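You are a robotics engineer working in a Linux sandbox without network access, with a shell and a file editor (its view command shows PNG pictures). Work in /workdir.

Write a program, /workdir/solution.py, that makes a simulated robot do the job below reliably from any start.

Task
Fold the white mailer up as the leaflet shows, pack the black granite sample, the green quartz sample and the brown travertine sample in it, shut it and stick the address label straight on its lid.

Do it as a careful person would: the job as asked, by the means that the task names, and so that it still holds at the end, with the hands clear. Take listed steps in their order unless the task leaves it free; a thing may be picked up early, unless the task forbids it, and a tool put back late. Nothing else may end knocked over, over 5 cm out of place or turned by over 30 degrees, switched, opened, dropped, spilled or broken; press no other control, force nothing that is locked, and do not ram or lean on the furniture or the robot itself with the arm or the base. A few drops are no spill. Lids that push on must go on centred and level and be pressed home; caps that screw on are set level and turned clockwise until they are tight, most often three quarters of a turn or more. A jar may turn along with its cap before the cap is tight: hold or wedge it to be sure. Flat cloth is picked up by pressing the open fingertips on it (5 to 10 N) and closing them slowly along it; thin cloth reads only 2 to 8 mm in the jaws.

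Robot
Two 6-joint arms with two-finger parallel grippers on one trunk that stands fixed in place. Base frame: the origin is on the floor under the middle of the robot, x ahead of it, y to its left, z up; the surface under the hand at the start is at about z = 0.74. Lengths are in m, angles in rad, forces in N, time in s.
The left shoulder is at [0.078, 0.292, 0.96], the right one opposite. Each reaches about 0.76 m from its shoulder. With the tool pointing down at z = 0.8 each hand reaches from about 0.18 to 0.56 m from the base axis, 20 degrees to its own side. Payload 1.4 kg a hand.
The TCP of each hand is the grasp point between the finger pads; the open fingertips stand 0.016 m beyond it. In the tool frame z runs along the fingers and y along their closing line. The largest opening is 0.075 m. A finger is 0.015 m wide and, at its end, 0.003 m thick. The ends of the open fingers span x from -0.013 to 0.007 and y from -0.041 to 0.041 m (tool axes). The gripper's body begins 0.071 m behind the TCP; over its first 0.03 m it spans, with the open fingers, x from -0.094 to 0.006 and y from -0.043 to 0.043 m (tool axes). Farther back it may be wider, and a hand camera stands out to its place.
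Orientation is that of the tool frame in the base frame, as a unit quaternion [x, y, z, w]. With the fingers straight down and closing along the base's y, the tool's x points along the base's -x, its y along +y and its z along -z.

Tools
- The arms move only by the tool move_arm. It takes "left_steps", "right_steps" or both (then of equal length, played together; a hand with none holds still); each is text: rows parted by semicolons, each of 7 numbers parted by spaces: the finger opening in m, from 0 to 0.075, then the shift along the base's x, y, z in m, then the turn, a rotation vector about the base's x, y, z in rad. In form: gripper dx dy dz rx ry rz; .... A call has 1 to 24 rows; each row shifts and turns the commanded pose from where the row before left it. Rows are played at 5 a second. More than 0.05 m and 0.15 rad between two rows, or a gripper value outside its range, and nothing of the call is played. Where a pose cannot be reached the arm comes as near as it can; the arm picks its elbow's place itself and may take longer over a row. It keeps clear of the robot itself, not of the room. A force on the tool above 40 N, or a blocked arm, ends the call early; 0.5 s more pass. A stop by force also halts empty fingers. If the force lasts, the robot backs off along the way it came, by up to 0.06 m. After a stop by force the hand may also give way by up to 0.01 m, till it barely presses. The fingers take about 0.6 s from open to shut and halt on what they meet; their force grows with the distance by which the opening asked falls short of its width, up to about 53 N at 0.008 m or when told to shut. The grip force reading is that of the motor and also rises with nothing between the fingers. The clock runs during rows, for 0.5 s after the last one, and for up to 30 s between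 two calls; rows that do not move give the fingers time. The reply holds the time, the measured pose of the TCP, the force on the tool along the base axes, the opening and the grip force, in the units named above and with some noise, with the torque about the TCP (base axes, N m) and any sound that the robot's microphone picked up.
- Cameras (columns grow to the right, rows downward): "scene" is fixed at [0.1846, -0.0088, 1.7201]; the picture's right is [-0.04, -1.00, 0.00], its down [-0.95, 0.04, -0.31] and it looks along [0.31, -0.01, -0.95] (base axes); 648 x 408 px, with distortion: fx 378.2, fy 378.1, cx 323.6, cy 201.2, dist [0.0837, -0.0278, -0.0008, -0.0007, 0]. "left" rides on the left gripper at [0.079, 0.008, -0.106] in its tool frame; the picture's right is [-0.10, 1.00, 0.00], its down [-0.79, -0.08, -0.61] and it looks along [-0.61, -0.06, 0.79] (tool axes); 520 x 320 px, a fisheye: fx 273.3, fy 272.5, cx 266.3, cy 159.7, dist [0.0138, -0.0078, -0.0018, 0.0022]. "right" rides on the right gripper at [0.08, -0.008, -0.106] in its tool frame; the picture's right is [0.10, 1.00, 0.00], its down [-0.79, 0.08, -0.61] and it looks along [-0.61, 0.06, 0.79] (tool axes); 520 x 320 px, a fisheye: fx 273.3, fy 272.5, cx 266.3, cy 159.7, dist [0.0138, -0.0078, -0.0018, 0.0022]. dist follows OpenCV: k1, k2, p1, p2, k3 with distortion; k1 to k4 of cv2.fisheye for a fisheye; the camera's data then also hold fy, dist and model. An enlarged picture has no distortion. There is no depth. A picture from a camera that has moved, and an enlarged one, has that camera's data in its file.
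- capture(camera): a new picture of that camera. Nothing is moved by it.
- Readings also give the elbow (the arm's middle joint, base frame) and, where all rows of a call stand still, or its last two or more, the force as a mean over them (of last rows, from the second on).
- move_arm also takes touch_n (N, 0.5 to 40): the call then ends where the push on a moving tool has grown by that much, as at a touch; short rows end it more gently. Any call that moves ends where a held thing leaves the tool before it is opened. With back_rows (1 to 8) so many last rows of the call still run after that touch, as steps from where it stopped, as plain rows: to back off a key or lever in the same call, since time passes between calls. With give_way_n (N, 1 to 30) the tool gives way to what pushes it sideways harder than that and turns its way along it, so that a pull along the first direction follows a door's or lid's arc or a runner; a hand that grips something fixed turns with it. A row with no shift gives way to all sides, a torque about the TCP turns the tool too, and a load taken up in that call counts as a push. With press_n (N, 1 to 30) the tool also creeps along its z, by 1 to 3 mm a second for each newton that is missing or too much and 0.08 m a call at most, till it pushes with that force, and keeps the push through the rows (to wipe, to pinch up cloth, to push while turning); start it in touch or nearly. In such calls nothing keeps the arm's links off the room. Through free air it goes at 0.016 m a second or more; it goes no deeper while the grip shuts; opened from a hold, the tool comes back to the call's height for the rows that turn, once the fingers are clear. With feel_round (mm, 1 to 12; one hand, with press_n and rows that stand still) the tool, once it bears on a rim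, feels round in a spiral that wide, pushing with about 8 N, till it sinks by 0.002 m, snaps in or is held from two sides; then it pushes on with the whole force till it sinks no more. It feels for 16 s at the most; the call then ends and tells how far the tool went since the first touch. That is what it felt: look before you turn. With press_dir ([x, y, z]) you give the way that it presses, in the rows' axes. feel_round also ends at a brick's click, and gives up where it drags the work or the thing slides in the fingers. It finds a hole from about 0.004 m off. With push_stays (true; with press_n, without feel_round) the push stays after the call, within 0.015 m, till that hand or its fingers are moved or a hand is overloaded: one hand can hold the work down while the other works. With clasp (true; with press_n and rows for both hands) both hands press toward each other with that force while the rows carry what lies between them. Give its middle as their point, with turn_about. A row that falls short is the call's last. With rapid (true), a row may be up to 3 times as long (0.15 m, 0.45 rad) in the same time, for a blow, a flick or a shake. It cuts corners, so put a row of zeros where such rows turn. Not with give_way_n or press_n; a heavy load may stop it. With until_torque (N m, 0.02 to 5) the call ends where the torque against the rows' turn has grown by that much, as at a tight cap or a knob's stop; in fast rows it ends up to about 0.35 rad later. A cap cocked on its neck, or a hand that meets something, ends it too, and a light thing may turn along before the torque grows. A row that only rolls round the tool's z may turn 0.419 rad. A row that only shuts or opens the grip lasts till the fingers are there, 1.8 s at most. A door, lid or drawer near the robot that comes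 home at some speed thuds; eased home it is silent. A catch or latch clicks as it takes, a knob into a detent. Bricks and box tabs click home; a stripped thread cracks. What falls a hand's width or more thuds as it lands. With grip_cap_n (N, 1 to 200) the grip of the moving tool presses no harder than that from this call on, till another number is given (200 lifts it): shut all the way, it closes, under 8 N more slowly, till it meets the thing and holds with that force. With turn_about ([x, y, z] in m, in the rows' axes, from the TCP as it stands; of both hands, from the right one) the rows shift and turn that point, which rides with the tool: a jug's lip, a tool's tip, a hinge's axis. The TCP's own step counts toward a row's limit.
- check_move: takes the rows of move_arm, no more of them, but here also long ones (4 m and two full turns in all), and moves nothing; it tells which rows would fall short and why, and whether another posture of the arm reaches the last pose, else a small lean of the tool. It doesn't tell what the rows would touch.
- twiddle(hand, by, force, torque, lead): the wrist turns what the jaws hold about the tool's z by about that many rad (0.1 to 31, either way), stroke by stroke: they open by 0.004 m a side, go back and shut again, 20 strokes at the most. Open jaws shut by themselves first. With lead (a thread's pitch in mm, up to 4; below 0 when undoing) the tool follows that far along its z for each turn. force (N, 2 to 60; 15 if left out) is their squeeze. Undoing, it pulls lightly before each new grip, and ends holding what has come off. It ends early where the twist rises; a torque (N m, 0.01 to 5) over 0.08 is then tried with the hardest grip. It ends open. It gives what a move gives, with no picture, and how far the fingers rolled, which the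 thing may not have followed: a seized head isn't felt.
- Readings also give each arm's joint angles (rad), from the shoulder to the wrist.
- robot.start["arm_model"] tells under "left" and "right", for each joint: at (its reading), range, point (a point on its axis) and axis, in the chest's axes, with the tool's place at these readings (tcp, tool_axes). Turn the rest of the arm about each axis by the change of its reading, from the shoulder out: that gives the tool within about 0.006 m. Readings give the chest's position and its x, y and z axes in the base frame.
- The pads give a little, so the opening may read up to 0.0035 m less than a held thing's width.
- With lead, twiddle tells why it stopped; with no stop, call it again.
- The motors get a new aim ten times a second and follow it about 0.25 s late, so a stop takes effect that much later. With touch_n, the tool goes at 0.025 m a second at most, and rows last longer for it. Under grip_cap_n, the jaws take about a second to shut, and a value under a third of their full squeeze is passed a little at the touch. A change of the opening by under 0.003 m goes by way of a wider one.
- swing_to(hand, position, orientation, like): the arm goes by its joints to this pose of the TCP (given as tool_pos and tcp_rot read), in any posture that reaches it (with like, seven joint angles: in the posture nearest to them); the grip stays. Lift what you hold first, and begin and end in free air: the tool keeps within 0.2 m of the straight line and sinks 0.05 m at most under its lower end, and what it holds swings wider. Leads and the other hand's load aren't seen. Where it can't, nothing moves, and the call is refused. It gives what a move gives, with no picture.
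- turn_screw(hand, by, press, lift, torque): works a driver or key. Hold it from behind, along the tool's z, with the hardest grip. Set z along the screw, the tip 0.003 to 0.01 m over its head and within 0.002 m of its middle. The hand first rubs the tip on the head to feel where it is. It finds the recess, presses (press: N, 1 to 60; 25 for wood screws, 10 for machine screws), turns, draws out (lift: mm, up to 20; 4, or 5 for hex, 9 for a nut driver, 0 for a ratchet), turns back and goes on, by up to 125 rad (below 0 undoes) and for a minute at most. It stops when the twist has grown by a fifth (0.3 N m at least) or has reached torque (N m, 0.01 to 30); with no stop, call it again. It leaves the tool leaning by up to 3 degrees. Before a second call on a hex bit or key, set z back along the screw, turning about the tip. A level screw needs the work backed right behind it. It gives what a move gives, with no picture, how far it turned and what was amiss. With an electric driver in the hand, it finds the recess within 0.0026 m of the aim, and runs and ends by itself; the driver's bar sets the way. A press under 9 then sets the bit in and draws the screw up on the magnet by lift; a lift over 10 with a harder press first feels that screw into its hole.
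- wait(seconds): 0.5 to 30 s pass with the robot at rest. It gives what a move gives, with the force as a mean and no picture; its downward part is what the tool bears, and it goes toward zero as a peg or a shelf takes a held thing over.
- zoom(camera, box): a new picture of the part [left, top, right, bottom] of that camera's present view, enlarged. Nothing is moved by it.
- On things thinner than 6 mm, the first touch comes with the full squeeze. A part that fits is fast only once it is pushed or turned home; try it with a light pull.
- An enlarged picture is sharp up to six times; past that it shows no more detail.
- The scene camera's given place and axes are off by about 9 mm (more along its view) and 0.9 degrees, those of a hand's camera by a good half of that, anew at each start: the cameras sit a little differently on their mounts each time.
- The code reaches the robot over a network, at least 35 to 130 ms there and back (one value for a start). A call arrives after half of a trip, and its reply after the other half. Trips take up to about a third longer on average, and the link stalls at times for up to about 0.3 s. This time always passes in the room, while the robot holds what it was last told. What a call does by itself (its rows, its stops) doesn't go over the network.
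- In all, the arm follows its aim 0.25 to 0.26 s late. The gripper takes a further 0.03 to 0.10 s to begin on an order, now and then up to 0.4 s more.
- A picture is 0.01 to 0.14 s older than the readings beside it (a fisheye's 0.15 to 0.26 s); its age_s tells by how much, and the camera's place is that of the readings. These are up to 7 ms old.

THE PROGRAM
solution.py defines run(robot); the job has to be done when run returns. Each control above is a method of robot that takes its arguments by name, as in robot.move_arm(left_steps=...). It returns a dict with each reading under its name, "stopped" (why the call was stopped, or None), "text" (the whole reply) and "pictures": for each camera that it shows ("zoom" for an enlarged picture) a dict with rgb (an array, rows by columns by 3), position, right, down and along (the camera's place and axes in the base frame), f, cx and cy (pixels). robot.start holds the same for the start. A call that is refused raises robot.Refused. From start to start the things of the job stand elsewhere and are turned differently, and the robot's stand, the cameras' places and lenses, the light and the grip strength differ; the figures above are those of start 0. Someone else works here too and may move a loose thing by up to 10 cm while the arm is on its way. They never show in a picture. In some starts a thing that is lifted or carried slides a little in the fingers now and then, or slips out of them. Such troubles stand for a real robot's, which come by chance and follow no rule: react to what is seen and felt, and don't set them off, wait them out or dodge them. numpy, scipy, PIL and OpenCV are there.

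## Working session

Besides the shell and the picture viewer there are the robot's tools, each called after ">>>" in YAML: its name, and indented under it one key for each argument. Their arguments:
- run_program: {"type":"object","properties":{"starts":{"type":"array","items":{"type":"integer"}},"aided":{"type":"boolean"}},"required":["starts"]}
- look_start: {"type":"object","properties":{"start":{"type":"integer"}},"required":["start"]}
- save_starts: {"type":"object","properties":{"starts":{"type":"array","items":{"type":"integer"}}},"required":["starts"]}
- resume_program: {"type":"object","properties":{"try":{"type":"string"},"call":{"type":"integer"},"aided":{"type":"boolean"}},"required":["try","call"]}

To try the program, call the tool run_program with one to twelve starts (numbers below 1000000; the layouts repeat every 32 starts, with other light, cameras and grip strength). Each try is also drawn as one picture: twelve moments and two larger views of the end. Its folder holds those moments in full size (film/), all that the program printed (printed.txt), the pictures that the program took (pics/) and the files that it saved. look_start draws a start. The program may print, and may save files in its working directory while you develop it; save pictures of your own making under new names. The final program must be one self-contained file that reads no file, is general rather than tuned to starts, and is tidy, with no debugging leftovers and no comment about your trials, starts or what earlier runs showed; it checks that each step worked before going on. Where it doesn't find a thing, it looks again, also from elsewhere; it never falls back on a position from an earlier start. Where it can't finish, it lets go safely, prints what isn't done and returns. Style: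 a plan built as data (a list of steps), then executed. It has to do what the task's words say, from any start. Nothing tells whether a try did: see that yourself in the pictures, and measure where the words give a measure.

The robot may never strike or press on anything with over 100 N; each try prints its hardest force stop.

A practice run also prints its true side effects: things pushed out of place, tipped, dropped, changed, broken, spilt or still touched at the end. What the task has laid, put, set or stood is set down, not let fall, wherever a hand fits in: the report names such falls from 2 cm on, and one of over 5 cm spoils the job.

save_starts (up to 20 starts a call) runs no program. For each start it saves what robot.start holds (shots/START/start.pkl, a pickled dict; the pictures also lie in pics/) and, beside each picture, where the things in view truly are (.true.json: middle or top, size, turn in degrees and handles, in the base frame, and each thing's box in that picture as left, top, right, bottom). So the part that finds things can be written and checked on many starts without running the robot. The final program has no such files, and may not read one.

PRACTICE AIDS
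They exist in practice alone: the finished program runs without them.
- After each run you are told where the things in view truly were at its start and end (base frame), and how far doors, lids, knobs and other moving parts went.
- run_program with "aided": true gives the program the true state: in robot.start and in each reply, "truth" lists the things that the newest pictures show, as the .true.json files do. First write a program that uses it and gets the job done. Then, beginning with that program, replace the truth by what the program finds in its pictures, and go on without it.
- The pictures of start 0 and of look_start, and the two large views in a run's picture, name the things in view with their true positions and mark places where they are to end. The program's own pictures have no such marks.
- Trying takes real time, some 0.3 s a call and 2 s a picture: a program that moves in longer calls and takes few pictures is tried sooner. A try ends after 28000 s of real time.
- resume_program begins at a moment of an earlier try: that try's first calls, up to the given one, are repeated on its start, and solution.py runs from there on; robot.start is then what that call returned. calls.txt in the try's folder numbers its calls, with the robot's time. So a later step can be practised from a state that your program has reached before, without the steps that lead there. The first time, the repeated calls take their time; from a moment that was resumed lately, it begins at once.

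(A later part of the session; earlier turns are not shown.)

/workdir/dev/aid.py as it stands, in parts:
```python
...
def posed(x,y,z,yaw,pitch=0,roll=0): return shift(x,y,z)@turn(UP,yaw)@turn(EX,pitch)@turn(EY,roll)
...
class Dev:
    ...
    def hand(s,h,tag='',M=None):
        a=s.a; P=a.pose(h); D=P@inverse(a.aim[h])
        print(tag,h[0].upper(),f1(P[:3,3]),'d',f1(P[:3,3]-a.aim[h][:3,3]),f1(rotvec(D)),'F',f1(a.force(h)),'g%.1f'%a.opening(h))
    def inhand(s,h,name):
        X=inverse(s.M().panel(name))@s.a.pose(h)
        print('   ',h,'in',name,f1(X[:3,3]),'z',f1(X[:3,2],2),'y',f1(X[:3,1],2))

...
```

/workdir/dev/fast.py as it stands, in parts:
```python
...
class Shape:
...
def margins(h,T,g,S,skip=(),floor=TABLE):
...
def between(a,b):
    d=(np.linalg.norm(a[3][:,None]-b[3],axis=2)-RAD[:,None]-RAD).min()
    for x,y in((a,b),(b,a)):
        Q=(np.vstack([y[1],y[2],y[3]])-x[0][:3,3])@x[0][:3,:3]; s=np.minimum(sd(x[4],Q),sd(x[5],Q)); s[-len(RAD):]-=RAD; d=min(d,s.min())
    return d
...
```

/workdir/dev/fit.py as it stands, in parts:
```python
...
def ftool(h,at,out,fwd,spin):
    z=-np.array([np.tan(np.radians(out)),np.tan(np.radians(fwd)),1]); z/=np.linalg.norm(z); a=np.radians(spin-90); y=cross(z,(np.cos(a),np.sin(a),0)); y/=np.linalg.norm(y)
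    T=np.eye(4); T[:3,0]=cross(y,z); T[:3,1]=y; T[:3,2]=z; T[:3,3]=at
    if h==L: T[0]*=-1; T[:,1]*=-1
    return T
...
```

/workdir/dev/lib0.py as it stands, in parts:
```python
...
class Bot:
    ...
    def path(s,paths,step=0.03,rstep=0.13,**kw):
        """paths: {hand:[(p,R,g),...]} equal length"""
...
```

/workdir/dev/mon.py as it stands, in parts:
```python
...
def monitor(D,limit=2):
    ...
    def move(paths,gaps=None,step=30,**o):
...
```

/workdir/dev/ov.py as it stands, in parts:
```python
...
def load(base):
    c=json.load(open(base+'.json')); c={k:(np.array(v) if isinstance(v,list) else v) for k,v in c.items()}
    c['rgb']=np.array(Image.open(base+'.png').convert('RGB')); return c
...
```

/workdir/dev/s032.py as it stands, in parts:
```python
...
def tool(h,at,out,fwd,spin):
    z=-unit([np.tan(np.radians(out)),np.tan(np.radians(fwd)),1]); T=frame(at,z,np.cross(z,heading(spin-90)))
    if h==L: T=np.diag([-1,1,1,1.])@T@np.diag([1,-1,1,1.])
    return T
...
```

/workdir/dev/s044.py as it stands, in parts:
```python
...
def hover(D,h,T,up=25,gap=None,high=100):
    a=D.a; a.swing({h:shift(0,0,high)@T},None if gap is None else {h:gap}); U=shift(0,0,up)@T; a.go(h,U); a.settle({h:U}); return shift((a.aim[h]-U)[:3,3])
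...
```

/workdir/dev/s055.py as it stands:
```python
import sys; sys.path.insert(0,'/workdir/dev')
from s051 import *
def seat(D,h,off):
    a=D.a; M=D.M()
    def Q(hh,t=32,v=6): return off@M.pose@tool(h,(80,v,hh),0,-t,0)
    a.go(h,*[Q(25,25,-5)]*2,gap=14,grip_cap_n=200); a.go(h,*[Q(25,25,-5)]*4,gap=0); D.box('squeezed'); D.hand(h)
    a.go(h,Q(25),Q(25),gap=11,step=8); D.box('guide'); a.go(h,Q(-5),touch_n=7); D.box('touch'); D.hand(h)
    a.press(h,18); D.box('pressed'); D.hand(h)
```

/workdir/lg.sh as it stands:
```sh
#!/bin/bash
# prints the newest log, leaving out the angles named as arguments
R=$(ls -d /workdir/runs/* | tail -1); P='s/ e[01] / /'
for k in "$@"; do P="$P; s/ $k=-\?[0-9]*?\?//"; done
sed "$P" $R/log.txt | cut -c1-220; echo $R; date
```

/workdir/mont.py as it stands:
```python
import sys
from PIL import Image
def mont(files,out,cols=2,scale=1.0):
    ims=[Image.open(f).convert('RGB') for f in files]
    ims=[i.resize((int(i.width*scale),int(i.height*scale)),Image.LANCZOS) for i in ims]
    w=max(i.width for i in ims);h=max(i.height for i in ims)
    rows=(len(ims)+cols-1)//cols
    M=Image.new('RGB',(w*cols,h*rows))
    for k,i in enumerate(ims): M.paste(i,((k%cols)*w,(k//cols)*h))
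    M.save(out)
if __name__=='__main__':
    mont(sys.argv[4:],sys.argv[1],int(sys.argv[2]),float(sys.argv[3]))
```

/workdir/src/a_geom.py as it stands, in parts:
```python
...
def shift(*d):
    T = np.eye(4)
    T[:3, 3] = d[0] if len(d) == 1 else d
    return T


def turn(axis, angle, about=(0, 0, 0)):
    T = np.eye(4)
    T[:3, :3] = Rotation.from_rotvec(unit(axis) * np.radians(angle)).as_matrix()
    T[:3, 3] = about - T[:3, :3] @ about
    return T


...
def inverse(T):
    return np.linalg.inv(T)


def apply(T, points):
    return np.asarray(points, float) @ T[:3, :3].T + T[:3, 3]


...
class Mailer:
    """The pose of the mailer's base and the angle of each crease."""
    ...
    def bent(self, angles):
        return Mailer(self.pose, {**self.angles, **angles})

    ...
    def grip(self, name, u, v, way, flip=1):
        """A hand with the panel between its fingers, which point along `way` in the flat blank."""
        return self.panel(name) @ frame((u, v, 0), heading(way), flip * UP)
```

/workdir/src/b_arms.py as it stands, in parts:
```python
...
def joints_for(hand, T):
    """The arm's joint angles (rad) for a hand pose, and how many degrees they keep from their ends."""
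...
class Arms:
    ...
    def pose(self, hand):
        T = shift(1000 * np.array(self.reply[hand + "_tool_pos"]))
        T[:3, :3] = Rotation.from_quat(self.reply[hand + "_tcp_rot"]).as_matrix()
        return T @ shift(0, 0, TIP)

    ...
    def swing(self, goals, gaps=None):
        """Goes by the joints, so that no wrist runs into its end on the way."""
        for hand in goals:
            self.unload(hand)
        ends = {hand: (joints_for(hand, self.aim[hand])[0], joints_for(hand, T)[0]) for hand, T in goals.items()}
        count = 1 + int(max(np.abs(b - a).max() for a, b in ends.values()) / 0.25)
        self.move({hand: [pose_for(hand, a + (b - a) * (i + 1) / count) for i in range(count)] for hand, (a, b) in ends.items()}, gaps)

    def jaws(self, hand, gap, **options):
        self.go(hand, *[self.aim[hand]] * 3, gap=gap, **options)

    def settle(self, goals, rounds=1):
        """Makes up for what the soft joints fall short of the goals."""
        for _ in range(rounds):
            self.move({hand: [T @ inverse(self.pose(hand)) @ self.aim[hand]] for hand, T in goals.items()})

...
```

```bash
cd /workdir
tail -2 runs/058_start12/calls.txt; ls runs/058_start12/film runs/058_start12/pics | tr '\n' ' '; ls shots/12 shots/12/pics | tr '\n' ' '
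```

```text
248 469.2 s move_arm
249 469.2 s capture
runs/058_start12/film: 00_369s.png 01_389s.png 02_389s.png 03_410s.png 04_432s.png 05_436s.png 06_436s.png 07_459s.png 08_462s.png 09_469s.png 10_469s.png 11_469s.png  runs/058_start12/pics: 276_scene.json 276_scene.png 297_scene.json 297_scene.png 302_scene.json 302_scene.png shots/12: pics start.pkl  shots/12/pics: 000_left.json 000_left.png 000_left.true.json 000_right.json 000_right.png 000_right.true.json 000_scene.json 000_scene.png 000_scene.true.json 
```

View /workdir/runs/058_start12/film.png

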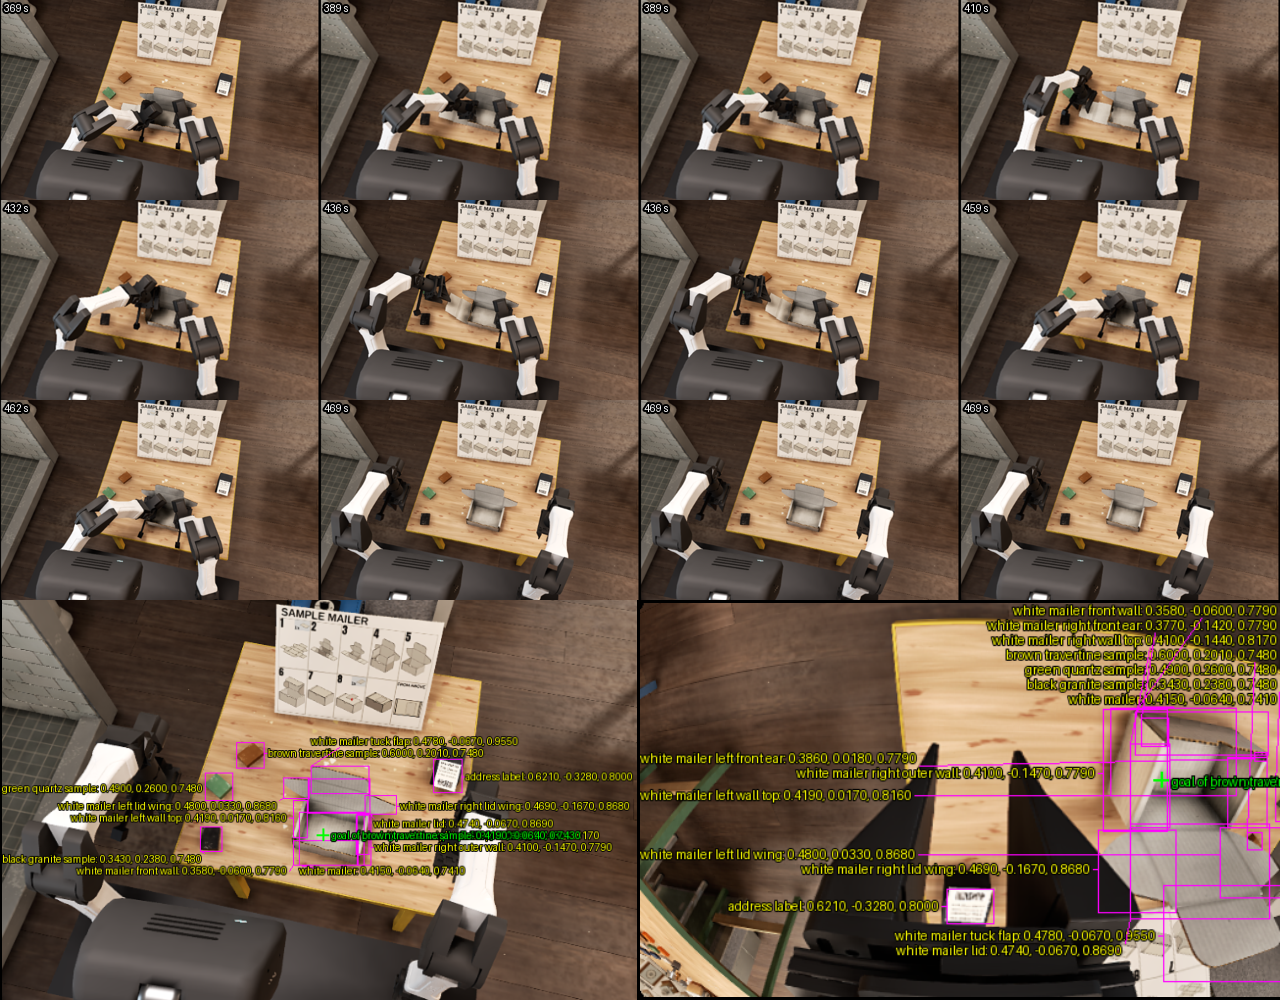

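```bash
cd /workdir
cat > /tmp/f2.py <<'E'
import sys; sys.path.insert(0,'/workdir/dev')
from fit import *
A={'front':88,'back':89,'right front ear':90,'right back ear':90,'left front ear':90,'left back ear':90,'right outer':90,'right top':90,'right inner':90,'left outer':90,'left top':90,'left inner':90}
def W(S,h,r=45,s=68,psi=50): 
    k=SIDE[h]; return S.grip(h+' wing',k*(72.3+r),128.5+s,(180+psi) if h==R else -psi,-k*FL)
for B in (posed(415,-64,741.5,-93),posed(400,0,741.5,-90)):
  for FL in (1,-1):
    print('flip',FL)
    for th,la in ((0,0),(50,0),(97,0),(97,20),(97,38)):
        S=Shape(B,{**A,'left wing':th,'right wing':th,'lid':la}); o=[]; bs=[]
        for h in SIDE:
            m,b=margins(h,W(S,h),3,S,(h+' wing',)); o.append(' '.join('%s %.0f'%kv for kv in m.items())); bs.append(b)
        print('  ',th,la,'|'.join(o),'btw %.0f'%between(*bs))
B=posed(415,-64,741.5,-93)
for h in SIDE:
  k=SIDE[h]
  for flip in (1,-1):
    for way in (-15,0,15,30,45):
        r=[]
        for f in (0,30,60,92):
            S=Shape(B,{**A,'left wing':89,'right wing':89,'lid':38,'flap':f}); m,b=margins(h,S.grip('flap',k*48,268,(180+way) if h==R else -way,flip),3,S,('flap',)); r.append([m[q] for q in('joint','floor','chest','body','fing')])
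        if np.min(r,0)[0]>-5: print(h,flip,way,np.round(np.array(r)[:,0]),np.round(np.min(r,0)))
E
python /tmp/f2.py; python - <<'E'
import json
for t in json.load(open('/workdir/shots/12/pics/000_scene.true.json')):
    if 'sample' in t['name'] or 'label' in t['name']: print(t)
E
```

```text
flip 1
   0 0 joint 15 floor 136 chest 268 body 52 fing 31|joint 31 floor 136 chest 246 body 52 fing 31 btw 173
   50 0 joint -53 floor 139 chest 119 body 52 fing 31|joint -40 floor 139 chest 112 body 52 fing 31 btw 125
   97 0 joint -11 floor 140 chest 91 body 52 fing 31|joint -17 floor 140 chest 91 body 52 fing 31 btw -27
   97 20 joint -14 floor 80 chest 30 body 48 fing 29|joint -20 floor 80 chest 25 body 48 fing 29 btw -24
   97 38 joint -31 floor 25 chest -23 body 35 fing -0|joint -35 floor 25 chest -36 body 35 fing -0 btw -5
flip -1
   0 0 joint 29 floor 170 chest 264 body 31 fing 32|joint 31 floor 170 chest 250 body 31 fing 32 btw 138
   50 0 joint 67 floor 172 chest 148 body 28 fing 29|joint 51 floor 172 chest 126 body 28 fing 29 btw 76
   97 0 joint 51 floor 173 chest 93 body 14 fing 15|joint 55 floor 173 chest 86 body 14 fing 15 btw -1
   97 20 joint 34 floor 100 chest 66 body 14 fing 15|joint 33 floor 100 chest 59 body 14 fing 15 btw 1
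   97 38 joint 21 floor 32 chest 28 body 14 fing 15|joint 18 floor 32 chest 23 body 14 fing 15 btw 16
flip 1
   0 0 joint 22 floor 136 chest 243 body 52 fing 31|joint 22 floor 136 chest 243 body 52 fing 31 btw 173
   50 0 joint -48 floor 139 chest 107 body 52 fing 31|joint -48 floor 139 chest 107 body 52 fing 31 btw 125
   97 0 joint -11 floor 140 chest 91 body 52 fing 31|joint -11 floor 140 chest 91 body 52 fing 31 btw -30
   97 20 joint -13 floor 80 chest 14 body 48 fing 29|joint -13 floor 80 chest 14 body 48 fing 29 btw -28
   97 38 joint -30 floor 25 chest -31 body 35 fing -0|joint -30 floor 25 chest -31 body 35 fing -0 btw -9
flip -1
   0 0 joint 37 floor 170 chest 242 body 31 fing 32|joint 37 floor 170 chest 242 body 31 fing 32 btw 138
   50 0 joint 55 floor 172 chest 122 body 28 fing 29|joint 55 floor 172 chest 122 body 28 fing 29 btw 76
   97 0 joint 52 floor 173 chest 74 body 14 fing 15|joint 52 floor 173 chest 74 body 14 fing 15 btw -4
   97 20 joint 35 floor 100 chest 47 body 14 fing 15|joint 35 floor 100 chest 47 body 14 fing 15 btw -2
   97 38 joint 20 floor 32 chest 20 body 14 fing 15|joint 20 floor 32 chest 20 body 14 fing 15 btw 12Traceback (most recent call last):
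  File "<stdin>", line 3, in <module>
TypeError: string indices must be integers, not 'str'
```

```bash
cd /workdir; cat > /tmp/f3.py <<'E'
import sys; sys.path.insert(0,'/workdir/dev')
from fit import *
A={'front':88,'back':89,'right front ear':90,'right back ear':90,'left front ear':90,'left back ear':90,'right outer':90,'right top':90,'right inner':90,'left outer':90,'left top':90,'left inner':90}
def W(S,h,r=45,s=68,psi=50): 
    k=SIDE[h]; return S.grip(h+' wing',k*(72.3+r),128.5+s,(180+psi) if h==R else -psi,k)
B=posed(415,-64,741.5,-93)
for th in (88,92,97):
    S=Shape(B,{**A,'left wing':th,'right wing':th,'lid':10}); bs=[margins(h,W(S,h),3,S,(h+' wing',))[1] for h in SIDE]
    for b in bs: print(th,[np.round(np.abs(apply(inverse(B),P)[:,0]).min()) for P in (b[1],b[2],b[3])],np.round(apply(inverse(B),b[3][8:])[:,0]),np.round(b[6]))
    print(between(*bs))
for h in SIDE:
  k=SIDE[h]
  for flip in (1,-1):
    for way in (-30,-15,0,15,30,45):
        r=[]
        for f in (0,30,60,92):
            S=Shape(B,{**A,'left wing':89,'right wing':89,'lid':38,'flap':f}); m,b=margins(h,S.grip('flap',k*48,268,(180+way) if h==R else -way,flip),3,S,('flap',)); r.append([m[q] for q in('joint','floor','chest','body','fing')])
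        if np.min(r,0)[0]>-35: print(h,flip,way,np.round(np.array(r)[:,0]),np.round(np.min(r,0)),np.round(b[6]))
import json
d=json.load(open('/workdir/shots/12/pics/000_scene.true.json')); print(d.keys())
for t in d[list(d)[-1]]:
    if 'sample' in t['name'] or 'label' in t['name']: print(t)
E
python /tmp/f3.py
```

```text
88 [np.float64(43.0), np.float64(28.0), np.float64(55.0)] [-110.  -55.  -77.  -94.] [-48.  20. 113.   7.  31. -32.]
88 [np.float64(43.0), np.float64(28.0), np.float64(59.0)] [107.  59.  77.  92.] [ 34.   3. 135.  -1. -26.  25.]
44.0781071626285
92 [np.float64(40.0), np.float64(23.0), np.float64(45.0)] [-100.  -45.  -68.  -84.] [-49.  21. 111.  11.  34. -36.]
92 [np.float64(40.0), np.float64(23.0), np.float64(49.0)] [98. 49. 68. 83.] [ 36.   4. 133.   2. -29.  29.]
24.020241809723842
97 [np.float64(31.0), np.float64(14.0), np.float64(32.0)] [-87. -32. -57. -72.] [-50.  23. 107.  15.  37. -43.]
97 [np.float64(31.0), np.float64(14.0), np.float64(36.0)] [86. 36. 57. 71.] [ 37.   6. 130.   5. -33.  36.]
-1.0488449180088253
left 1 0 [-25.   5.   7.   7.] [-25.  58. 114.  34.   0.] [-20.  48. 122. -80. -73. -51.]
left 1 15 [ -2.  15.  -7. -25.] [-25.  37.  80.  25.   2.] [ -21.   58.  127. -113.  -59.  -68.]
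left -1 0 [ 10.  -1. -10. -14.] [-14.  43.  70.  35.   4.] [ -24.   58.  134. -102.  -69.  129.]
right 1 0 [ -5. -10. -22. -26.] [-26.  43.  39.  35.   4.] [   2.   59.  146. -114.   85. -129.]
right -1 0 [-25.  -6.  -6.  -6.] [-25.  58.  95.  34.   0.] [  1.  44. 135. -89.  86.  51.]
dict_keys(['time_s', 'things'])
{'name': 'black granite sample', 'centre': [0.343, 0.238, 0.748], 'size': [0.045, 0.06, 0.016], 'yaw': 100.0, 'tilt': 0, 'foot_top_z': [0.74, 0.756], 'box': [202, 231, 224, 256]}
{'name': 'green quartz sample', 'centre': [0.49, 0.26, 0.748], 'size': [0.045, 0.06, 0.016], 'yaw': -29.0, 'tilt': 0, 'foot_top_z': [0.74, 0.756]}
{'name': 'brown travertine sample', 'centre': [0.6, 0.201, 0.748], 'size': [0.045, 0.06, 0.016], 'yaw': 55.0, 'tilt': 0, 'foot_top_z': [0.74, 0.756], 'box': [242, 145, 267, 163]}
{'name': 'address label', 'centre': [0.621, -0.328, 0.8], 'size': [0.056, 0.08, 0.0], 'yaw': -96.0, 'tilt': 0, 'foot_top_z': [0.8, 0.801], 'box': [440, 162, 469, 196]}
```

```bash
cd /workdir; cat > /tmp/f4.py <<'E'
import sys; sys.path.insert(0,'/workdir/dev')
from fit import *
A={'front':88,'back':89,'right front ear':90,'right back ear':90,'left front ear':90,'left back ear':90,'right outer':90,'right top':90,'right inner':90,'left outer':90,'left top':90,'left inner':90,'left wing':89,'right wing':89}
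for B in (posed(415,-64,741.5,-93),posed(400,0,741.5,-90)):
 for la in (25,32):
  Ss={f:Shape(B,{**A,'lid':la,'flap':f}) for f in (0,30,60,70,80,90,100)}
  for h in SIDE:
    k=SIDE[h]; res=[]
    for flip in (1,-1):
      for way in range(-20,131,10):
        best=None; lo=99
        for f,S in Ss.items():
            m,b=margins(h,S.grip('flap',k*45,272,(180+way) if h==R else -way,flip),3,S,('flap',)); m['fing']+=10; lo=min(lo,*m.values())
            if lo<8: break
            best=(f,round(lo),flip,way)
        if best: res.append(best+(min(m,key=m.get),))
    print(la,h,sorted(res)[::-1][:5])
E
python /tmp/f4.py
```

```text
25 left [(60, 19, -1, 80, 'chest'), (60, 16, -1, 90, 'chest'), (60, 11, -1, 70, 'chest'), (30, 38, -1, 50, 'joint'), (30, 37, -1, 60, 'joint')]
25 right [(60, 13, 1, 90, 'chest'), (30, 38, 1, 80, 'joint'), (30, 31, 1, 70, 'joint'), (30, 26, 1, 100, 'joint'), (30, 25, 1, 60, 'joint')]
32 left [(30, 41, -1, 70, 'chest'), (30, 38, -1, 80, 'chest'), (30, 36, -1, 60, 'joint'), (30, 30, -1, 50, 'joint'), (30, 29, -1, 90, 'chest')]
32 right [(30, 31, 1, 90, 'joint'), (30, 30, 1, 80, 'joint'), (30, 23, 1, 100, 'chest'), (30, 22, 1, 70, 'joint'), (30, 19, -1, 30, 'joint')]
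25 left [(60, 15, -1, 90, 'chest'), (60, 11, -1, 80, 'chest'), (30, 38, -1, 70, 'joint'), (30, 31, -1, 60, 'joint'), (30, 26, -1, 50, 'joint')]
25 right [(60, 15, 1, 90, 'chest'), (60, 11, 1, 80, 'chest'), (30, 38, 1, 70, 'joint'), (30, 31, 1, 60, 'joint'), (30, 26, 1, 50, 'joint')]
32 left [(30, 37, -1, 80, 'joint'), (30, 30, -1, 70, 'joint'), (30, 28, -1, 90, 'chest'), (30, 23, -1, 60, 'joint'), (30, 22, -1, 100, 'chest')]
32 right [(30, 37, 1, 80, 'joint'), (30, 30, 1, 70, 'joint'), (30, 28, 1, 90, 'chest'), (30, 23, 1, 60, 'joint'), (30, 22, 1, 100, 'chest')]
```

```bash
cd /workdir
cat > dev/s059.py <<'E'
import sys; sys.path.insert(0,'/workdir/dev')
from s056 import *
STONES=('black granite sample','green quartz sample','brown travertine sample')
def stone(D,k,lean=20):
    a=D.a; t=D.T.things[STONES[k]]; c=1000*np.array(t['centre']); M=D.M()
    def G(yaw): return shift(c[0],c[1],TABLE)@turn(UP,yaw)@tool(L,(0,0,0),lean,0,90)
    T=max((G(t['yaw']+90),G(t['yaw']-90)),key=lambda T:min(joints_for(L,T)[1],joints_for(L,shift(0,0,120)@T)[1]))
    off=hover(D,L,T,30,68,150); a.go(L,off@shift(0,0,-20)@T,touch_n=6); print('table at',f1((a.pose(L)-T)[:3,3])); a.go(L,shift(0,0,3)@a.aim[L]); a.jaws(L,0,grip_cap_n=200); D.hand(L,'grip')
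    a.carrying=True; a.go(L,shift(0,0,150)@a.aim[L]); D.hand(L,'up')
    P=M.pose@tool(L,(0,0,1.5+16*k+5),lean,0,90); a.swing({L:shift(0,0,170)@P}); U=shift(0,0,85-16*k)@P; a.go(L,U); a.settle({L:U}); off=shift((a.aim[L]-U)[:3,3])
    a.go(L,off@shift(0,0,15)@P); a.go(L,off@shift(0,0,-20)@P,touch_n=6); print('set at',f1((a.pose(L)-P)[:3,3])); a.carrying=False; a.jaws(L,56); a.go(L,shift(0,0,170)@a.aim[L]); D.box('stone')
    t=D.T.things[STONES[k]]; print(f1(apply(inverse(M.pose),1000*np.array(t['centre']))),t['yaw'],t.get('tilt'))
def WG(M,h,r=45,s=68,psi=50):
    k=SIDE[h]; return M.grip(h+' wing',k*(72.3+r),128.5+s,(180+psi) if h==R else -psi,k)
def wings(D,la=38):
    a=D.a; M=D.M()
    def W(th,lid,dz=0): m=M.bent({'left wing':th,'right wing':th,'lid':lid}); return {h:shift(0,0,dz)@WG(m,h) for h in SIDE}
    S=W(0,0); a.swing({h:S[h]@shift(0,0,-70) for h in SIDE},{L:36,R:36}); a.settle({h:S[h]@shift(0,0,-70) for h in SIDE}); off={h:shift((a.aim[h]-S[h]@shift(0,0,-70))[:3,3]) for h in SIDE}
    def go(*xs,gap=None,step=12): Ws=[W(*x) for x in xs]; a.move({h:[off[h]@w[h] for w in Ws] for h in SIDE},None if gap is None else {L:gap,R:gap},step); D.box(str(xs[-1])); D.hand(L); D.hand(R)
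    go((0,0)); go((0,0),(0,0),(0,0),gap=0); D.inhand(L,'left wing'); D.inhand(R,'right wing')
    go((15,0),(30,0),(45,0)); go((60,0),(75,0),(93,0)); go((93,6,-2),(93,12,-3)); go((93,20,-3),(93,28,-3)); go((91,la,-3))
E
cat > solution.py <<'E'
import sys; sys.path.insert(0,'/workdir/dev')
from s059 import *
@guarded
def run(D):
    a=D.a; D.T.M=M=Mailer(posed(415,-64,741.5,-93),{'front':85,'back':88,'right front ear':90,'right back ear':90,'left front ear':90,'left back ear':90,'right outer':90,'right top':88,'right inner':92,'left outer':90,'left top':93,'left inner':86}); a.gap[L]=30; a.gap[R]=30; monitor(D)
    D.T.things.update({n:{'centre':c,'yaw':y} for n,c,y in zip(STONES,([.343,.238,.748],[.49,.26,.748],[.6,.201,.748]),(100,-29,55))})
    for k in range(3): stone(D,k)
    D.r.capture(camera='scene'); D.skip={h:(h+' wing',) for h in SIDE}
    wings(D); D.r.capture(camera='scene')
E
```

```text
(no output)
```

>>> resume_program:
  try: "058_start12"
  call: 249
  aided: true

```text
start 12: the program ran to its end; ended at 517 s after 27 calls; force stops 0; side effects: sample quartz is still touched; sample box flap is still touched; picture: runs/059_start12/film.png
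truly, at the start (base frame, m): white mailer middle [0.388, -0.075, 0.741], turned -77.0 degrees; black granite sample middle [0.343, 0.238, 0.748], turned 100.0 degrees; white mailer inside top [0.392, -0.074, 0.743], turned -77.0 degrees; green quartz sample middle [0.49, 0.26, 0.748], turned -29.0 degrees; brown travertine sample middle [0.6, 0.201, 0.748], turned 55.0 degrees; address label middle [0.621, -0.328, 0.8], turned -96.0 degrees; white mailer front wall middle [0.299, -0.095, 0.741], turned to -0.0 degrees (shut 90.0, open 0.0); white mailer left inner wall middle [0.342, 0.122, 0.741], turned to 0.0 degrees (shut 90.0, open 0.0); white mailer left wall top middle [0.351, 0.083, 0.741], turned to 0.0 degrees (shut 90.0, open 0.0); white mailer right front ear middle [0.323, -0.197, 0.741], turned to -0.0 degrees (shut 90.0, open 0.0); white mailer left front ear middle [0.277, 0.006, 0.741], turned to -0.0 degrees (shut 90.0, open 0.0); white mailer left outer wall middle [0.361, 0.043, 0.741], turned to -0.0 degrees (shut 90.0, open 0.0); white mailer right outer wall middle [0.415, -0.193, 0.741], turned to -0.0 degrees (shut 90.0, open 0.0); white mailer left back ear middle [0.452, 0.047, 0.741], turned to 0.0 degrees (shut 90.0, open 0.0); white mailer back wall middle [0.477, -0.054, 0.741], turned to -0.0 degrees (shut 90.0, open 0.0); white mailer right wall top middle [0.424, -0.233, 0.741], turned to 0.0 degrees (shut 90.0, open 0.0)
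truly, at the end (base frame, m): white mailer middle [0.417, -0.072, 0.747], turned -99.0 degrees; black granite sample middle [0.328, 0.173, 0.748], turned 98.0 degrees; white mailer inside top [0.421, -0.073, 0.748], turned -99.0 degrees; green quartz sample middle [0.436, -0.076, 0.796], turned 177.0 degrees; brown travertine sample middle [0.6, 0.201, 0.748], turned 55.0 degrees; address label middle [0.621, -0.328, 0.8], turned -96.0 degrees; white mailer back wall middle [0.475, -0.081, 0.779], turned to 87.8 degrees (shut 90.0, open 0.0); white mailer front wall middle [0.365, -0.064, 0.791], turned to 85.2 degrees (shut 90.0, open 0.0); white mailer left inner wall middle [0.433, 0.003, 0.785], turned to 86.5 degrees (shut 90.0, open 0.0); white mailer left wall top middle [0.437, 0.006, 0.822], turned to 92.9 degrees (shut 90.0, open 0.0); white mailer left back ear middle [0.464, 0.002, 0.781], turned to 89.5 degrees (shut 90.0, open 0.0); white mailer left outer wall middle [0.434, 0.01, 0.785], turned to 89.6 degrees (shut 90.0, open 0.0); white mailer lid middle [0.489, -0.084, 0.867], turned to -1.1 degrees (shut 90.0, open 0.0); white mailer right inner wall middle [0.409, -0.148, 0.786], turned to 91.3 degrees (shut 90.0, open 0.0); white mailer right wall top middle [0.413, -0.153, 0.822], turned to 88.2 degrees (shut 90.0, open 0.0); white mailer left front ear middle [0.401, 0.011, 0.789], turned to 89.5 degrees (shut 90.0, open 0.0)
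truly, parts that move: white mailer front wall turns from 90 (shut) to 0 (open) degrees: -0 at the start, -0 to 85.2 on the way, 85.2 at the end; white mailer left inner wall turns from 90 (shut) to 0 (open) degrees: 0 at the start, 0 to 106.9 on the way, 86.5 at the end; white mailer left wall top turns from 90 (shut) to 0 (open) degrees: 0 at the start, 0 to 96.2 on the way, 92.9 at the end; white mailer right front ear turns from 90 (shut) to 0 (open) degrees: -0 at the start, -0 to 89.5 on the way, 89.4 at the end; white mailer left front ear turns from 90 (shut) to 0 (open) degrees: -0 at the start, -0 to 96 on the way, 89.5 at the end; white mailer left outer wall turns from 90 (shut) to 0 (open) degrees: -0 at the start, -0 to 90.3 on the way, 89.6 at the end; white mailer right outer wall turns from 90 (shut) to 0 (open) degrees: -0 at the start, -0 to 90 on the way, 89.6 at the end; white mailer left back ear turns from 90 (shut) to 0 (open) degrees: 0 at the start, 0 to 90 on the way, 89.5 at the end
```

```bash
cd /workdir; ./lg.sh RBE RFE RI RO RT LBE LFE LI LO LT
```

```text
table at (-0 1 3)
grip L (343 238 746) d (1 -1 0) (0 -0 -0) F (0 0 1) g0.0
up L (342 238 895) d (-0 -1 -2) (0 0 -0) F (2 1 -2) g0.0
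      ! stone:10 L joint 1 
      ! stone:11 L body -2 lid
set at (-0 0 13)
      ! stone:11 L fing -4 front
      ! stone:11 L joint -2 
   stone t=491 (412 -63 742) (-93 0 0) e2 back=88 front=85 LW=-1 lid=-1
(-231 -102 6) 98.0 0
      ! hover:4 L joint -1  L fing -7 flap
table at (1 -0 4)
grip L (490 260 746) d (-1 0 -0) (-0 -0 -0) F (0 -1 0) g44.3
up L (489 261 895) d (-2 1 -1) (0 0 0) F (-1 -0 -3) g44.3
      ! stone:10 L fing 1 flap L joint -1 
TROUBLE stopped in row 2 (left hand): the arm was blocked; the commanded pose is now the measured one
left_joint angles: [0.768, 0.934, 0.0, 1.15, 0.71, 1.314, -0.822]
right_joint angles: [-0.103, 0.049, 0.0, 1.831, 1.258, 1.576, -0.094]
 L (434 -82 795) d (0 0 0) (0 0 -0) F (-1 0 -1) g44.3
 R (300 -330 950) d (0 0 0) (0 0 -0) F (-0 -1 -0) g29.7
   end t=517 (417 -72 748) (-99 -6 0) back=88 front=85 LW=-1? lid=-1
  File "solution.py", line 7, in run
    for k in range(3): stone(D,k)
                       ~~~~~^^^^^
  File "/workdir/dev/s059.py", line 11, in stone
    a.go(L,off@shift(0,0,15)@P); a.go(L,off@shift(0,0,-20)@P,touch_n=6); print('set at',f1((a.pose(L)-P)[:3,3])); a.carrying=False; a.jaws(L,56); a.go(L,shift(0,0,170)@a.aim[L]); D.box('stone')
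    ~~~~^^^^^^^^^^^^^^^^^^^^^^^

/workdir/runs/059_start12
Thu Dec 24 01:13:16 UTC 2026
```

```bash
cd /workdir; ls runs/059_start12/film; python mont.py /tmp/m.png 3 0.8 $(ls runs/059_start12/film/*.png | sed -n '3,5p;7,9p'); sed -n 250,280p runs/059_start12/calls.txt | tr '\n' ';'
```

```text
00_435s.png
01_435s.png
02_459s.png
03_459s.png
04_459s.png
05_469s.png
06_469s.png
07_497s.png
08_497s.png
09_497s.png
10_517s.png
11_517s.png
250 471.1 s move_arm;251 472.7 s move_arm;252 473.6 s move_arm;253 475.7 s move_arm;254 476.5 s move_arm;255 478.1 s move_arm;256 479.7 s move_arm;257 483.1 s move_arm;258 484.3 s move_arm;259 485.3 s move_arm;260 486.5 s move_arm;261 487.7 s move_arm;262 489.3 s move_arm;263 491.2 s move_arm;264 496.6 s move_arm;265 497.8 s move_arm;266 499.3 s move_arm;267 500.1 s move_arm;268 502.1 s move_arm;269 503.1 s move_arm;270 504.7 s move_arm;271 506.3 s move_arm;272 511.7 s move_arm;273 513.0 s move_arm;274 514.4 s move_arm;275 515.2 s move_arm;276 516.6 s move_arm;
```

View /tmp/m.png

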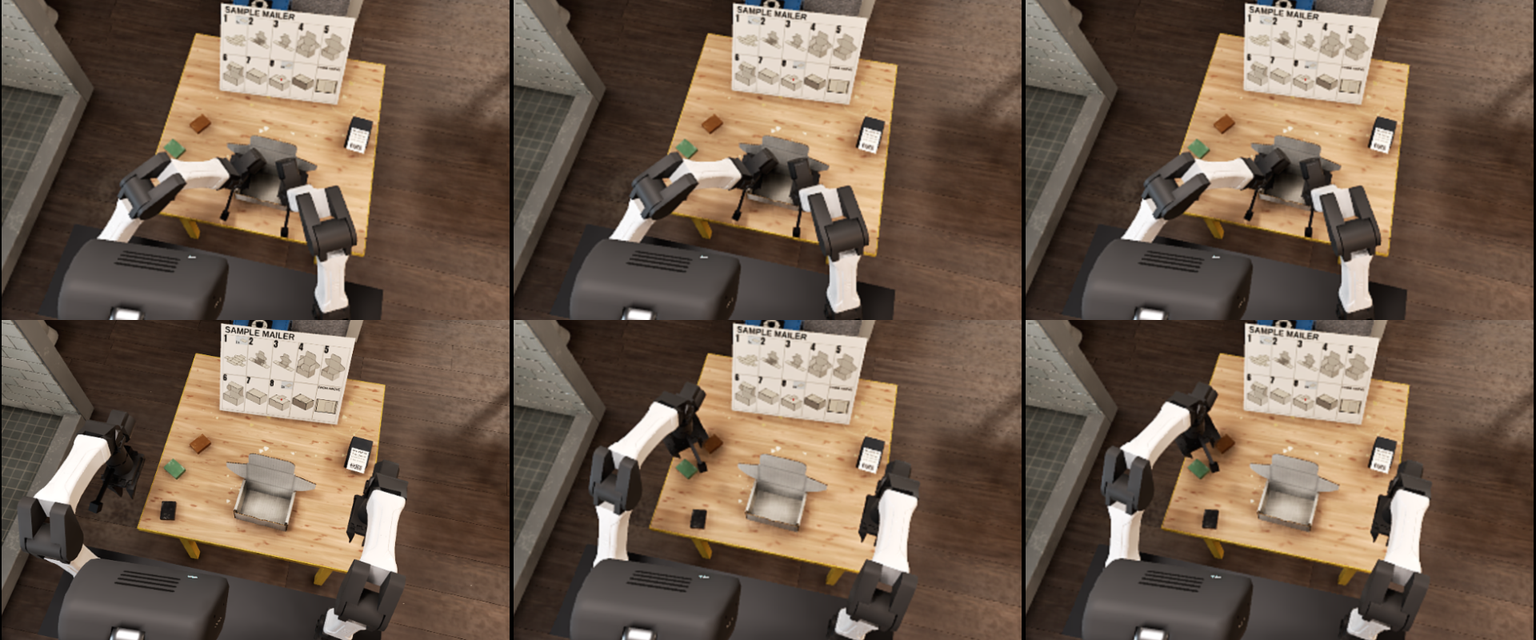

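```bash
cd /workdir
cat > /tmp/f5.py <<'E'
import sys; sys.path.insert(0,'/workdir/dev')
from fit import *
A={'front':90,'back':90,'right front ear':90,'right back ear':90,'left front ear':90,'left back ear':90,'right outer':90,'right top':90,'right inner':90,'left outer':90,'left top':90,'left inner':90}
B=posed(415,-64,741.5,-93); S=Shape(B,A)
for t in (22,27,32,37):
    for v in (-12,-6,0,6):
        r=[]
        for z in (6.5,22,40,70,100):
            m,b=margins(L,B@ftool(L,(0,v,z),0,-t,0),54,S,('base',)); r.append(min(m['body'],m['fing']))
        print(t,v,np.round(r),round(m['joint']))
E
python /tmp/f5.py; cat dev/geo.py | head -20
```

```text
22 -12 [4. 4. 4. 4. 4.] 23
22 -6 [-1. -1. -1. -1. -1.] 22
22 0 [ 1.  1.  1. -3.  1.] 20
22 6 [ 2.  2.  2. -9.  2.] 18
27 -12 [ 1.  8. 12. 10. 11.] 31
27 -6 [6. 7. 7. 5. 7.] 29
27 0 [1. 1. 1. 1. 1.] 28
27 6 [ 2.  2.  2. -2.  2.] 26
32 -12 [-6.  2. 10. 13. 14.] 39
32 -6 [-1.  6. 13. 10. 10.] 37
32 0 [ 4. 10. 10.  9.  9.] 36
32 6 [4. 4. 4. 4. 4.] 34
37 -12 [-10.  -3.   6.  16.  18.] 47
37 -6 [-9. -0. 12. 16. 13.] 45
37 0 [-4.  6. 10. 10. 10.] 44
37 6 [ 1. 10. 12. 11. 11.] 42
from kin import *
PROF=np.array([[0,-6,2.5],[10,-17,5],[20,-27,7],[35,-42,13],[50,-62,21],[58,-88,25],[70,-94,28]],float)
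def finger_pts(step=5):
    out=[]
    for d in np.arange(0,70.1,step):
        xb=np.interp(d,PROF[:,0],PROF[:,1]); t=np.interp(d,PROF[:,0],PROF[:,2])
        for x in np.linspace(xb,6,max(2,int((6-xb)/step/1.5)+1)):
            out+= [[x,0,16-d],[x,t,16-d]]
    return np.array(out)
def boxpts(x,y,z,step=12):
    a=[np.linspace(*r,max(2,int(abs(r[1]-r[0])/step)+1)) for r in (x,y,z)]
    P=np.stack(np.meshgrid(*a),-1).reshape(-1,3)
    m=np.zeros(len(P),bool)
    for i,r in enumerate((x,y,z)): m|=np.isclose(P[:,i],r[0])|np.isclose(P[:,i],r[1])
    return P[m]
def cyl(c,ax,r,l0,l1,step=15):
    ax=unit(ax); u=unit(np.cross(ax,[0.3,0.5,0.81])); v=np.cross(ax,u); n=max(6,int(2*np.pi*r/step)); t=np.arange(n)*2*np.pi/n
    return np.concatenate([np.array(c)+l*ax+r*(np.cos(t)[:,None]*u+np.sin(t)[:,None]*v) for l in np.linspace(l0,l1,max(2,int(abs(l1-l0)/step)+1))])
FP=finger_pts()
BODY=np.vstack([boxpts((-94,6),(-45,45),(-80,-54)),cyl([-44,0,0],[0,0,1],31,-200,-80),boxpts((-94,-70),(-16,16),(-110,-80))])
```

```bash
cd /workdir; python - <<'E'
s=open('dev/s059.py').read()
i=s.index('def stone'); j=s.index('def WG')
s=s[:i]+'''def stone(D,k,lean=30):
    a=D.a; M=D.M()
    def grasp():
        t=D.T.things[STONES[k]]; c=1000*np.array(t['centre'])
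        def G(yaw): return shift(c[0],c[1],TABLE)@turn(UP,yaw)@tool(L,(0,-3,0),0,-lean,0)
        return max((G(t['yaw']),G(t['yaw']+180)),key=lambda T:min(joints_for(L,T)[1],joints_for(L,shift(0,0,120)@T)[1]))
    T=grasp(); off=hover(D,L,T,40,68,120); D.M(); T=grasp(); print('off',f1(off[:3,3]),f1(T[:3,3])); a.go(L,off@shift(0,0,40)@T,off@shift(0,0,22)@T)
    a.go(L,off@shift(0,0,-20)@T,touch_n=6); print('table at',f1((a.pose(L)-T)[:3,3])); a.go(L,shift(0,0,2)@a.aim[L]); a.jaws(L,0,grip_cap_n=200); D.hand(L,'grip')
    a.carrying=True; a.go(L,shift(0,0,120)@a.aim[L]); D.hand(L,'up')
    P=M.pose@tool(L,(0,-1,1.5+16*k+5),0,-lean,0); U=shift(0,-0,110-16*k)@P@shift(0,0,-20); a.swing({L:U}); D.hand(L,'swung'); a.settle({L:U}); off=shift((a.aim[L]-U)[:3,3]); D.hand(L,'settled'); print('off',f1(off[:3,3]))
    a.go(L,off@shift(0,0,60-16*k)@P,off@shift(0,0,15)@P); a.go(L,off@shift(0,0,-20)@P,touch_n=6); print('set at',f1((a.pose(L)-P)[:3,3])); a.carrying=False; a.jaws(L,56); a.go(L,shift(0,0,60-16*k)@P,U); D.box('stone')
    t=D.T.things[STONES[k]]; print(f1(apply(inverse(M.pose),1000*np.array(t['centre']))),t['yaw'],t.get('tilt'))
'''+s[j:]
open('dev/s059.py','w').write(s)
E
```

```text
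(no output)
```

>>> resume_program:
  try: "058_start12"
  call: 249
  aided: true

```text
start 12: the program ran to its end; ended at 538 s after 44 calls; force stops 1, the hardest at 42 N; side effects: none; picture: runs/060_start12/film.png
truly, at the start (base frame, m): white mailer middle [0.388, -0.075, 0.741], turned -77.0 degrees; black granite sample middle [0.343, 0.238, 0.748], turned 100.0 degrees; white mailer inside top [0.392, -0.074, 0.743], turned -77.0 degrees; green quartz sample middle [0.49, 0.26, 0.748], turned -29.0 degrees; brown travertine sample middle [0.6, 0.201, 0.748], turned 55.0 degrees; address label middle [0.621, -0.328, 0.8], turned -96.0 degrees; white mailer front wall middle [0.299, -0.095, 0.741], turned to -0.0 degrees (shut 90.0, open 0.0); white mailer left inner wall middle [0.342, 0.122, 0.741], turned to 0.0 degrees (shut 90.0, open 0.0); white mailer left wall top middle [0.351, 0.083, 0.741], turned to 0.0 degrees (shut 90.0, open 0.0); white mailer right front ear middle [0.323, -0.197, 0.741], turned to -0.0 degrees (shut 90.0, open 0.0); white mailer left front ear middle [0.277, 0.006, 0.741], turned to -0.0 degrees (shut 90.0, open 0.0); white mailer left outer wall middle [0.361, 0.043, 0.741], turned to -0.0 degrees (shut 90.0, open 0.0); white mailer right outer wall middle [0.415, -0.193, 0.741], turned to -0.0 degrees (shut 90.0, open 0.0); white mailer left back ear middle [0.452, 0.047, 0.741], turned to 0.0 degrees (shut 90.0, open 0.0); white mailer back wall middle [0.477, -0.054, 0.741], turned to -0.0 degrees (shut 90.0, open 0.0); white mailer right wall top middle [0.424, -0.233, 0.741], turned to 0.0 degrees (shut 90.0, open 0.0)
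truly, at the end (base frame, m): white mailer middle [0.384, -0.135, 0.741], turned -119.0 degrees; black granite sample middle [0.388, -0.13, 0.751], turned 61.0 degrees; white mailer inside top [0.387, -0.137, 0.743], turned -119.0 degrees; green quartz sample middle [0.383, -0.125, 0.767], turned -108.0 degrees; brown travertine sample middle [0.435, -0.045, 0.762], turned -8.0 degrees; address label middle [0.621, -0.328, 0.8], turned -96.0 degrees; white mailer left lid wing middle [0.482, -0.075, 0.868], turned to 1.3 degrees (shut 90.0, open 0.0); white mailer right lid wing middle [0.387, -0.25, 0.868], turned to -0.5 degrees (shut 90.0, open 0.0); white mailer left wall top middle [0.422, -0.064, 0.816], turned to 93.4 degrees (shut 90.0, open 0.0); white mailer left outer wall middle [0.424, -0.061, 0.779], turned to 89.6 degrees (shut 90.0, open 0.0); white mailer left front ear middle [0.393, -0.048, 0.779], turned to 89.5 degrees (shut 90.0, open 0.0); white mailer left inner wall middle [0.42, -0.068, 0.779], turned to 86.0 degrees (shut 90.0, open 0.0); white mailer left back ear middle [0.45, -0.08, 0.779], turned to 89.5 degrees (shut 90.0, open 0.0); white mailer right wall top middle [0.345, -0.205, 0.817], turned to 88.2 degrees (shut 90.0, open 0.0); white mailer tuck flap middle [0.437, -0.164, 0.955], turned to -0.9 degrees (shut 90.0, open 0.0); white mailer lid middle [0.435, -0.163, 0.869], turned to 1.1 degrees (shut 90.0, open 0.0)
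truly, parts that move: white mailer front wall turns from 90 (shut) to 0 (open) degrees: -0 at the start, -0 to 85.2 on the way, 85.2 at the end; white mailer left inner wall turns from 90 (shut) to 0 (open) degrees: 0 at the start, 0 to 86.7 on the way, 86 at the end; white mailer left wall top turns from 90 (shut) to 0 (open) degrees: 0 at the start, 0 to 93.9 on the way, 93.4 at the end; white mailer right front ear turns from 90 (shut) to 0 (open) degrees: -0 at the start, -0 to 89.4 on the way, 89.4 at the end; white mailer left front ear turns from 90 (shut) to 0 (open) degrees: -0 at the start, -0 to 89.5 on the way, 89.5 at the end; white mailer left outer wall turns from 90 (shut) to 0 (open) degrees: -0 at the start, -0 to 89.7 on the way, 89.6 at the end; white mailer right outer wall turns from 90 (shut) to 0 (open) degrees: -0 at the start, -0 to 89.6 on the way, 89.6 at the end; white mailer left back ear turns from 90 (shut) to 0 (open) degrees: 0 at the start, 0 to 89.5 on the way, 89.5 at the end
```

```bash
cd /workdir; ./lg.sh RBE RFE RI RO RT LBE LFE LI LO LT
```

```text
off (-1 0 -1) (325 173 740)
      ! stone:10 L chest -3 
      ! stone:11 L chest -3 
table at (-0 -1 5)
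      ! stone:11 L chest -3 
      ! stone:11 L chest -3 
grip L (324 172 746) d (-0 0 -1) (-0 0 -0) F (-1 0 -0) g44.3
      ! stone:12 L chest -3 
up L (323 173 864) d (-2 1 -2) (0 1 -0) F (-0 -1 -2) g44.3
swung L (404 -63 876) d (0 -0 0) (-0 -1 -0) F (-3 4 -3) g44.3
settled L (405 -63 876) d (1 0 1) (-0 -0 -0) F (-4 4 -2) g44.3
off (-0 0 -0)
set at (-1 -0 2)
   stone t=490 (415 -64 742) (-93 0 0) back=88 flap=1 front=85 LW=-1 lid=-1
(-5 2 10) 86.0 0
      ! hover:4 L body -11 flap L fing -6 lid
off (0 2 -3) (489 257 740)
table at (0 1 5)
grip L (489 257 746) d (-0 -1 -1) (0 0 -0) F (0 0 1) g44.6
up L (487 258 865) d (-1 0 -2) (0 0 -0) F (0 -0 -3) g44.6
      ! stone:13 L body -8 flap L fing -1 flap
swung L (403 -63 876) d (-1 1 0) (0 0 -0) F (0 0 -1) g44.6
settled L (404 -63 875) d (-1 1 -1) (0 1 0) F (1 -2 0) g44.6
off (1 -1 -0)
      ! stone:14 L body -3 front
set at (3 -2 3)
   stone t=511 (423 -69 742) (-104 0 0) back=88 flap=-1 front=85 LW=-1 lid=-1
(-3 5 26) -94.0 0
      ! hover:4 L fing -7 flap L body -8 flap
off (-0 -2 -4) (598 203 740)
table at (-1 -1 6)
grip L (596 201 747) d (-1 -0 -1) (0 0 -0) F (-0 -0 -0) g44.6
up L (595 202 864) d (-2 0 -4) (0 1 -0) F (7 -1 -0) g44.6
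      ! stone:13 L fing -5 flap L body -12 flap
swung L (413 -67 874) d (0 -1 -1) (1 0 -0) F (-1 2 -0) g44.6
settled L (412 -65 876) d (0 -0 -1) (1 0 -0) F (3 -4 -1) g44.6
off (-0 1 1)
      ! stone:14 L body -1 lid L fing -3 LI
      ! stone:14 L body -0 lid L fing -10 LT
set at (-1 2 43)
      ! stone:14 L fing 1 flap
      ! stone:14 L body -0 lid L fing -0 lid
   stone t=534 (384 -135 742) (-119 0 0) back=88 flap=-1 front=85 LW=1 lid=1
(-26 6 20) -8.0 90
      ! wings:21 L joint -14 
TROUBLE a pose is out of reach
left_joint angles: [0.534, 1.047, 0.0, 0.541, 1.52, 1.04, -1.244]
left hand out of reach, approached as far as the arm can: row 16 (row 16: joint 4 at its end (1 is at the shoulder); short by 0.006 m and 0.105 rad)
right_joint angles: [-0.279, 0.007, 0.0, 1.972, 1.049, 0.962, -1.169]
 L (452 3 895) d (0 0 0) (0 -0 0) F (3 -2 1) g36.5
 R (350 -309 934) d (0 0 0) (0 -0 -0) F (2 0 1) g35.9
   end t=538 (384 -135 742) (-120 0 0) back=88? flap=-1 front=85? LW=1 lid=1
  File "solution.py", line 9, in run
    wings(D); D.r.capture(camera='scene')
    ~~~~~^^^
  File "/workdir/dev/s059.py", line 21, in wings
    S=W(0,0); a.swing({h:S[h]@shift(0,0,-70) for h in SIDE},{L:36,R:36}); a.settle({h:S[h]@shift(0,0,-70) for h in SIDE}); off={h:shift((a.aim[h]-S[h]@shift(0,0,-70))[:3,3]) for h in SIDE}
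              ~~~~~~~^^^^^^^^^^^^^^^^^^^^^^^^^^^^^^^^^^^^^^^^^^^^^^^^^^^

/workdir/runs/060_start12
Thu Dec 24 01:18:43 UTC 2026
```

```bash
cd /workdir
python - <<'E'
s=open('dev/s059.py').read()
s=s.replace("a.swing({L:U}); D.hand(L,'swung'); a.settle({L:U}); off=shift((a.aim[L]-U)[:3,3]); D.hand(L,'settled'); print('off',f1(off[:3,3]))","V=shift(-40,200,30)@U; a.swing({L:V}); a.go(L,U); a.settle({L:U}); off=shift((a.aim[L]-U)[:3,3])")
s=s.replace("a.go(L,shift(0,0,60-16*k)@P,U);","a.go(L,shift(0,0,60-16*k)@P,U,V);")
open('dev/s059.py','w').write(s)
E
```

```text
(no output)
```

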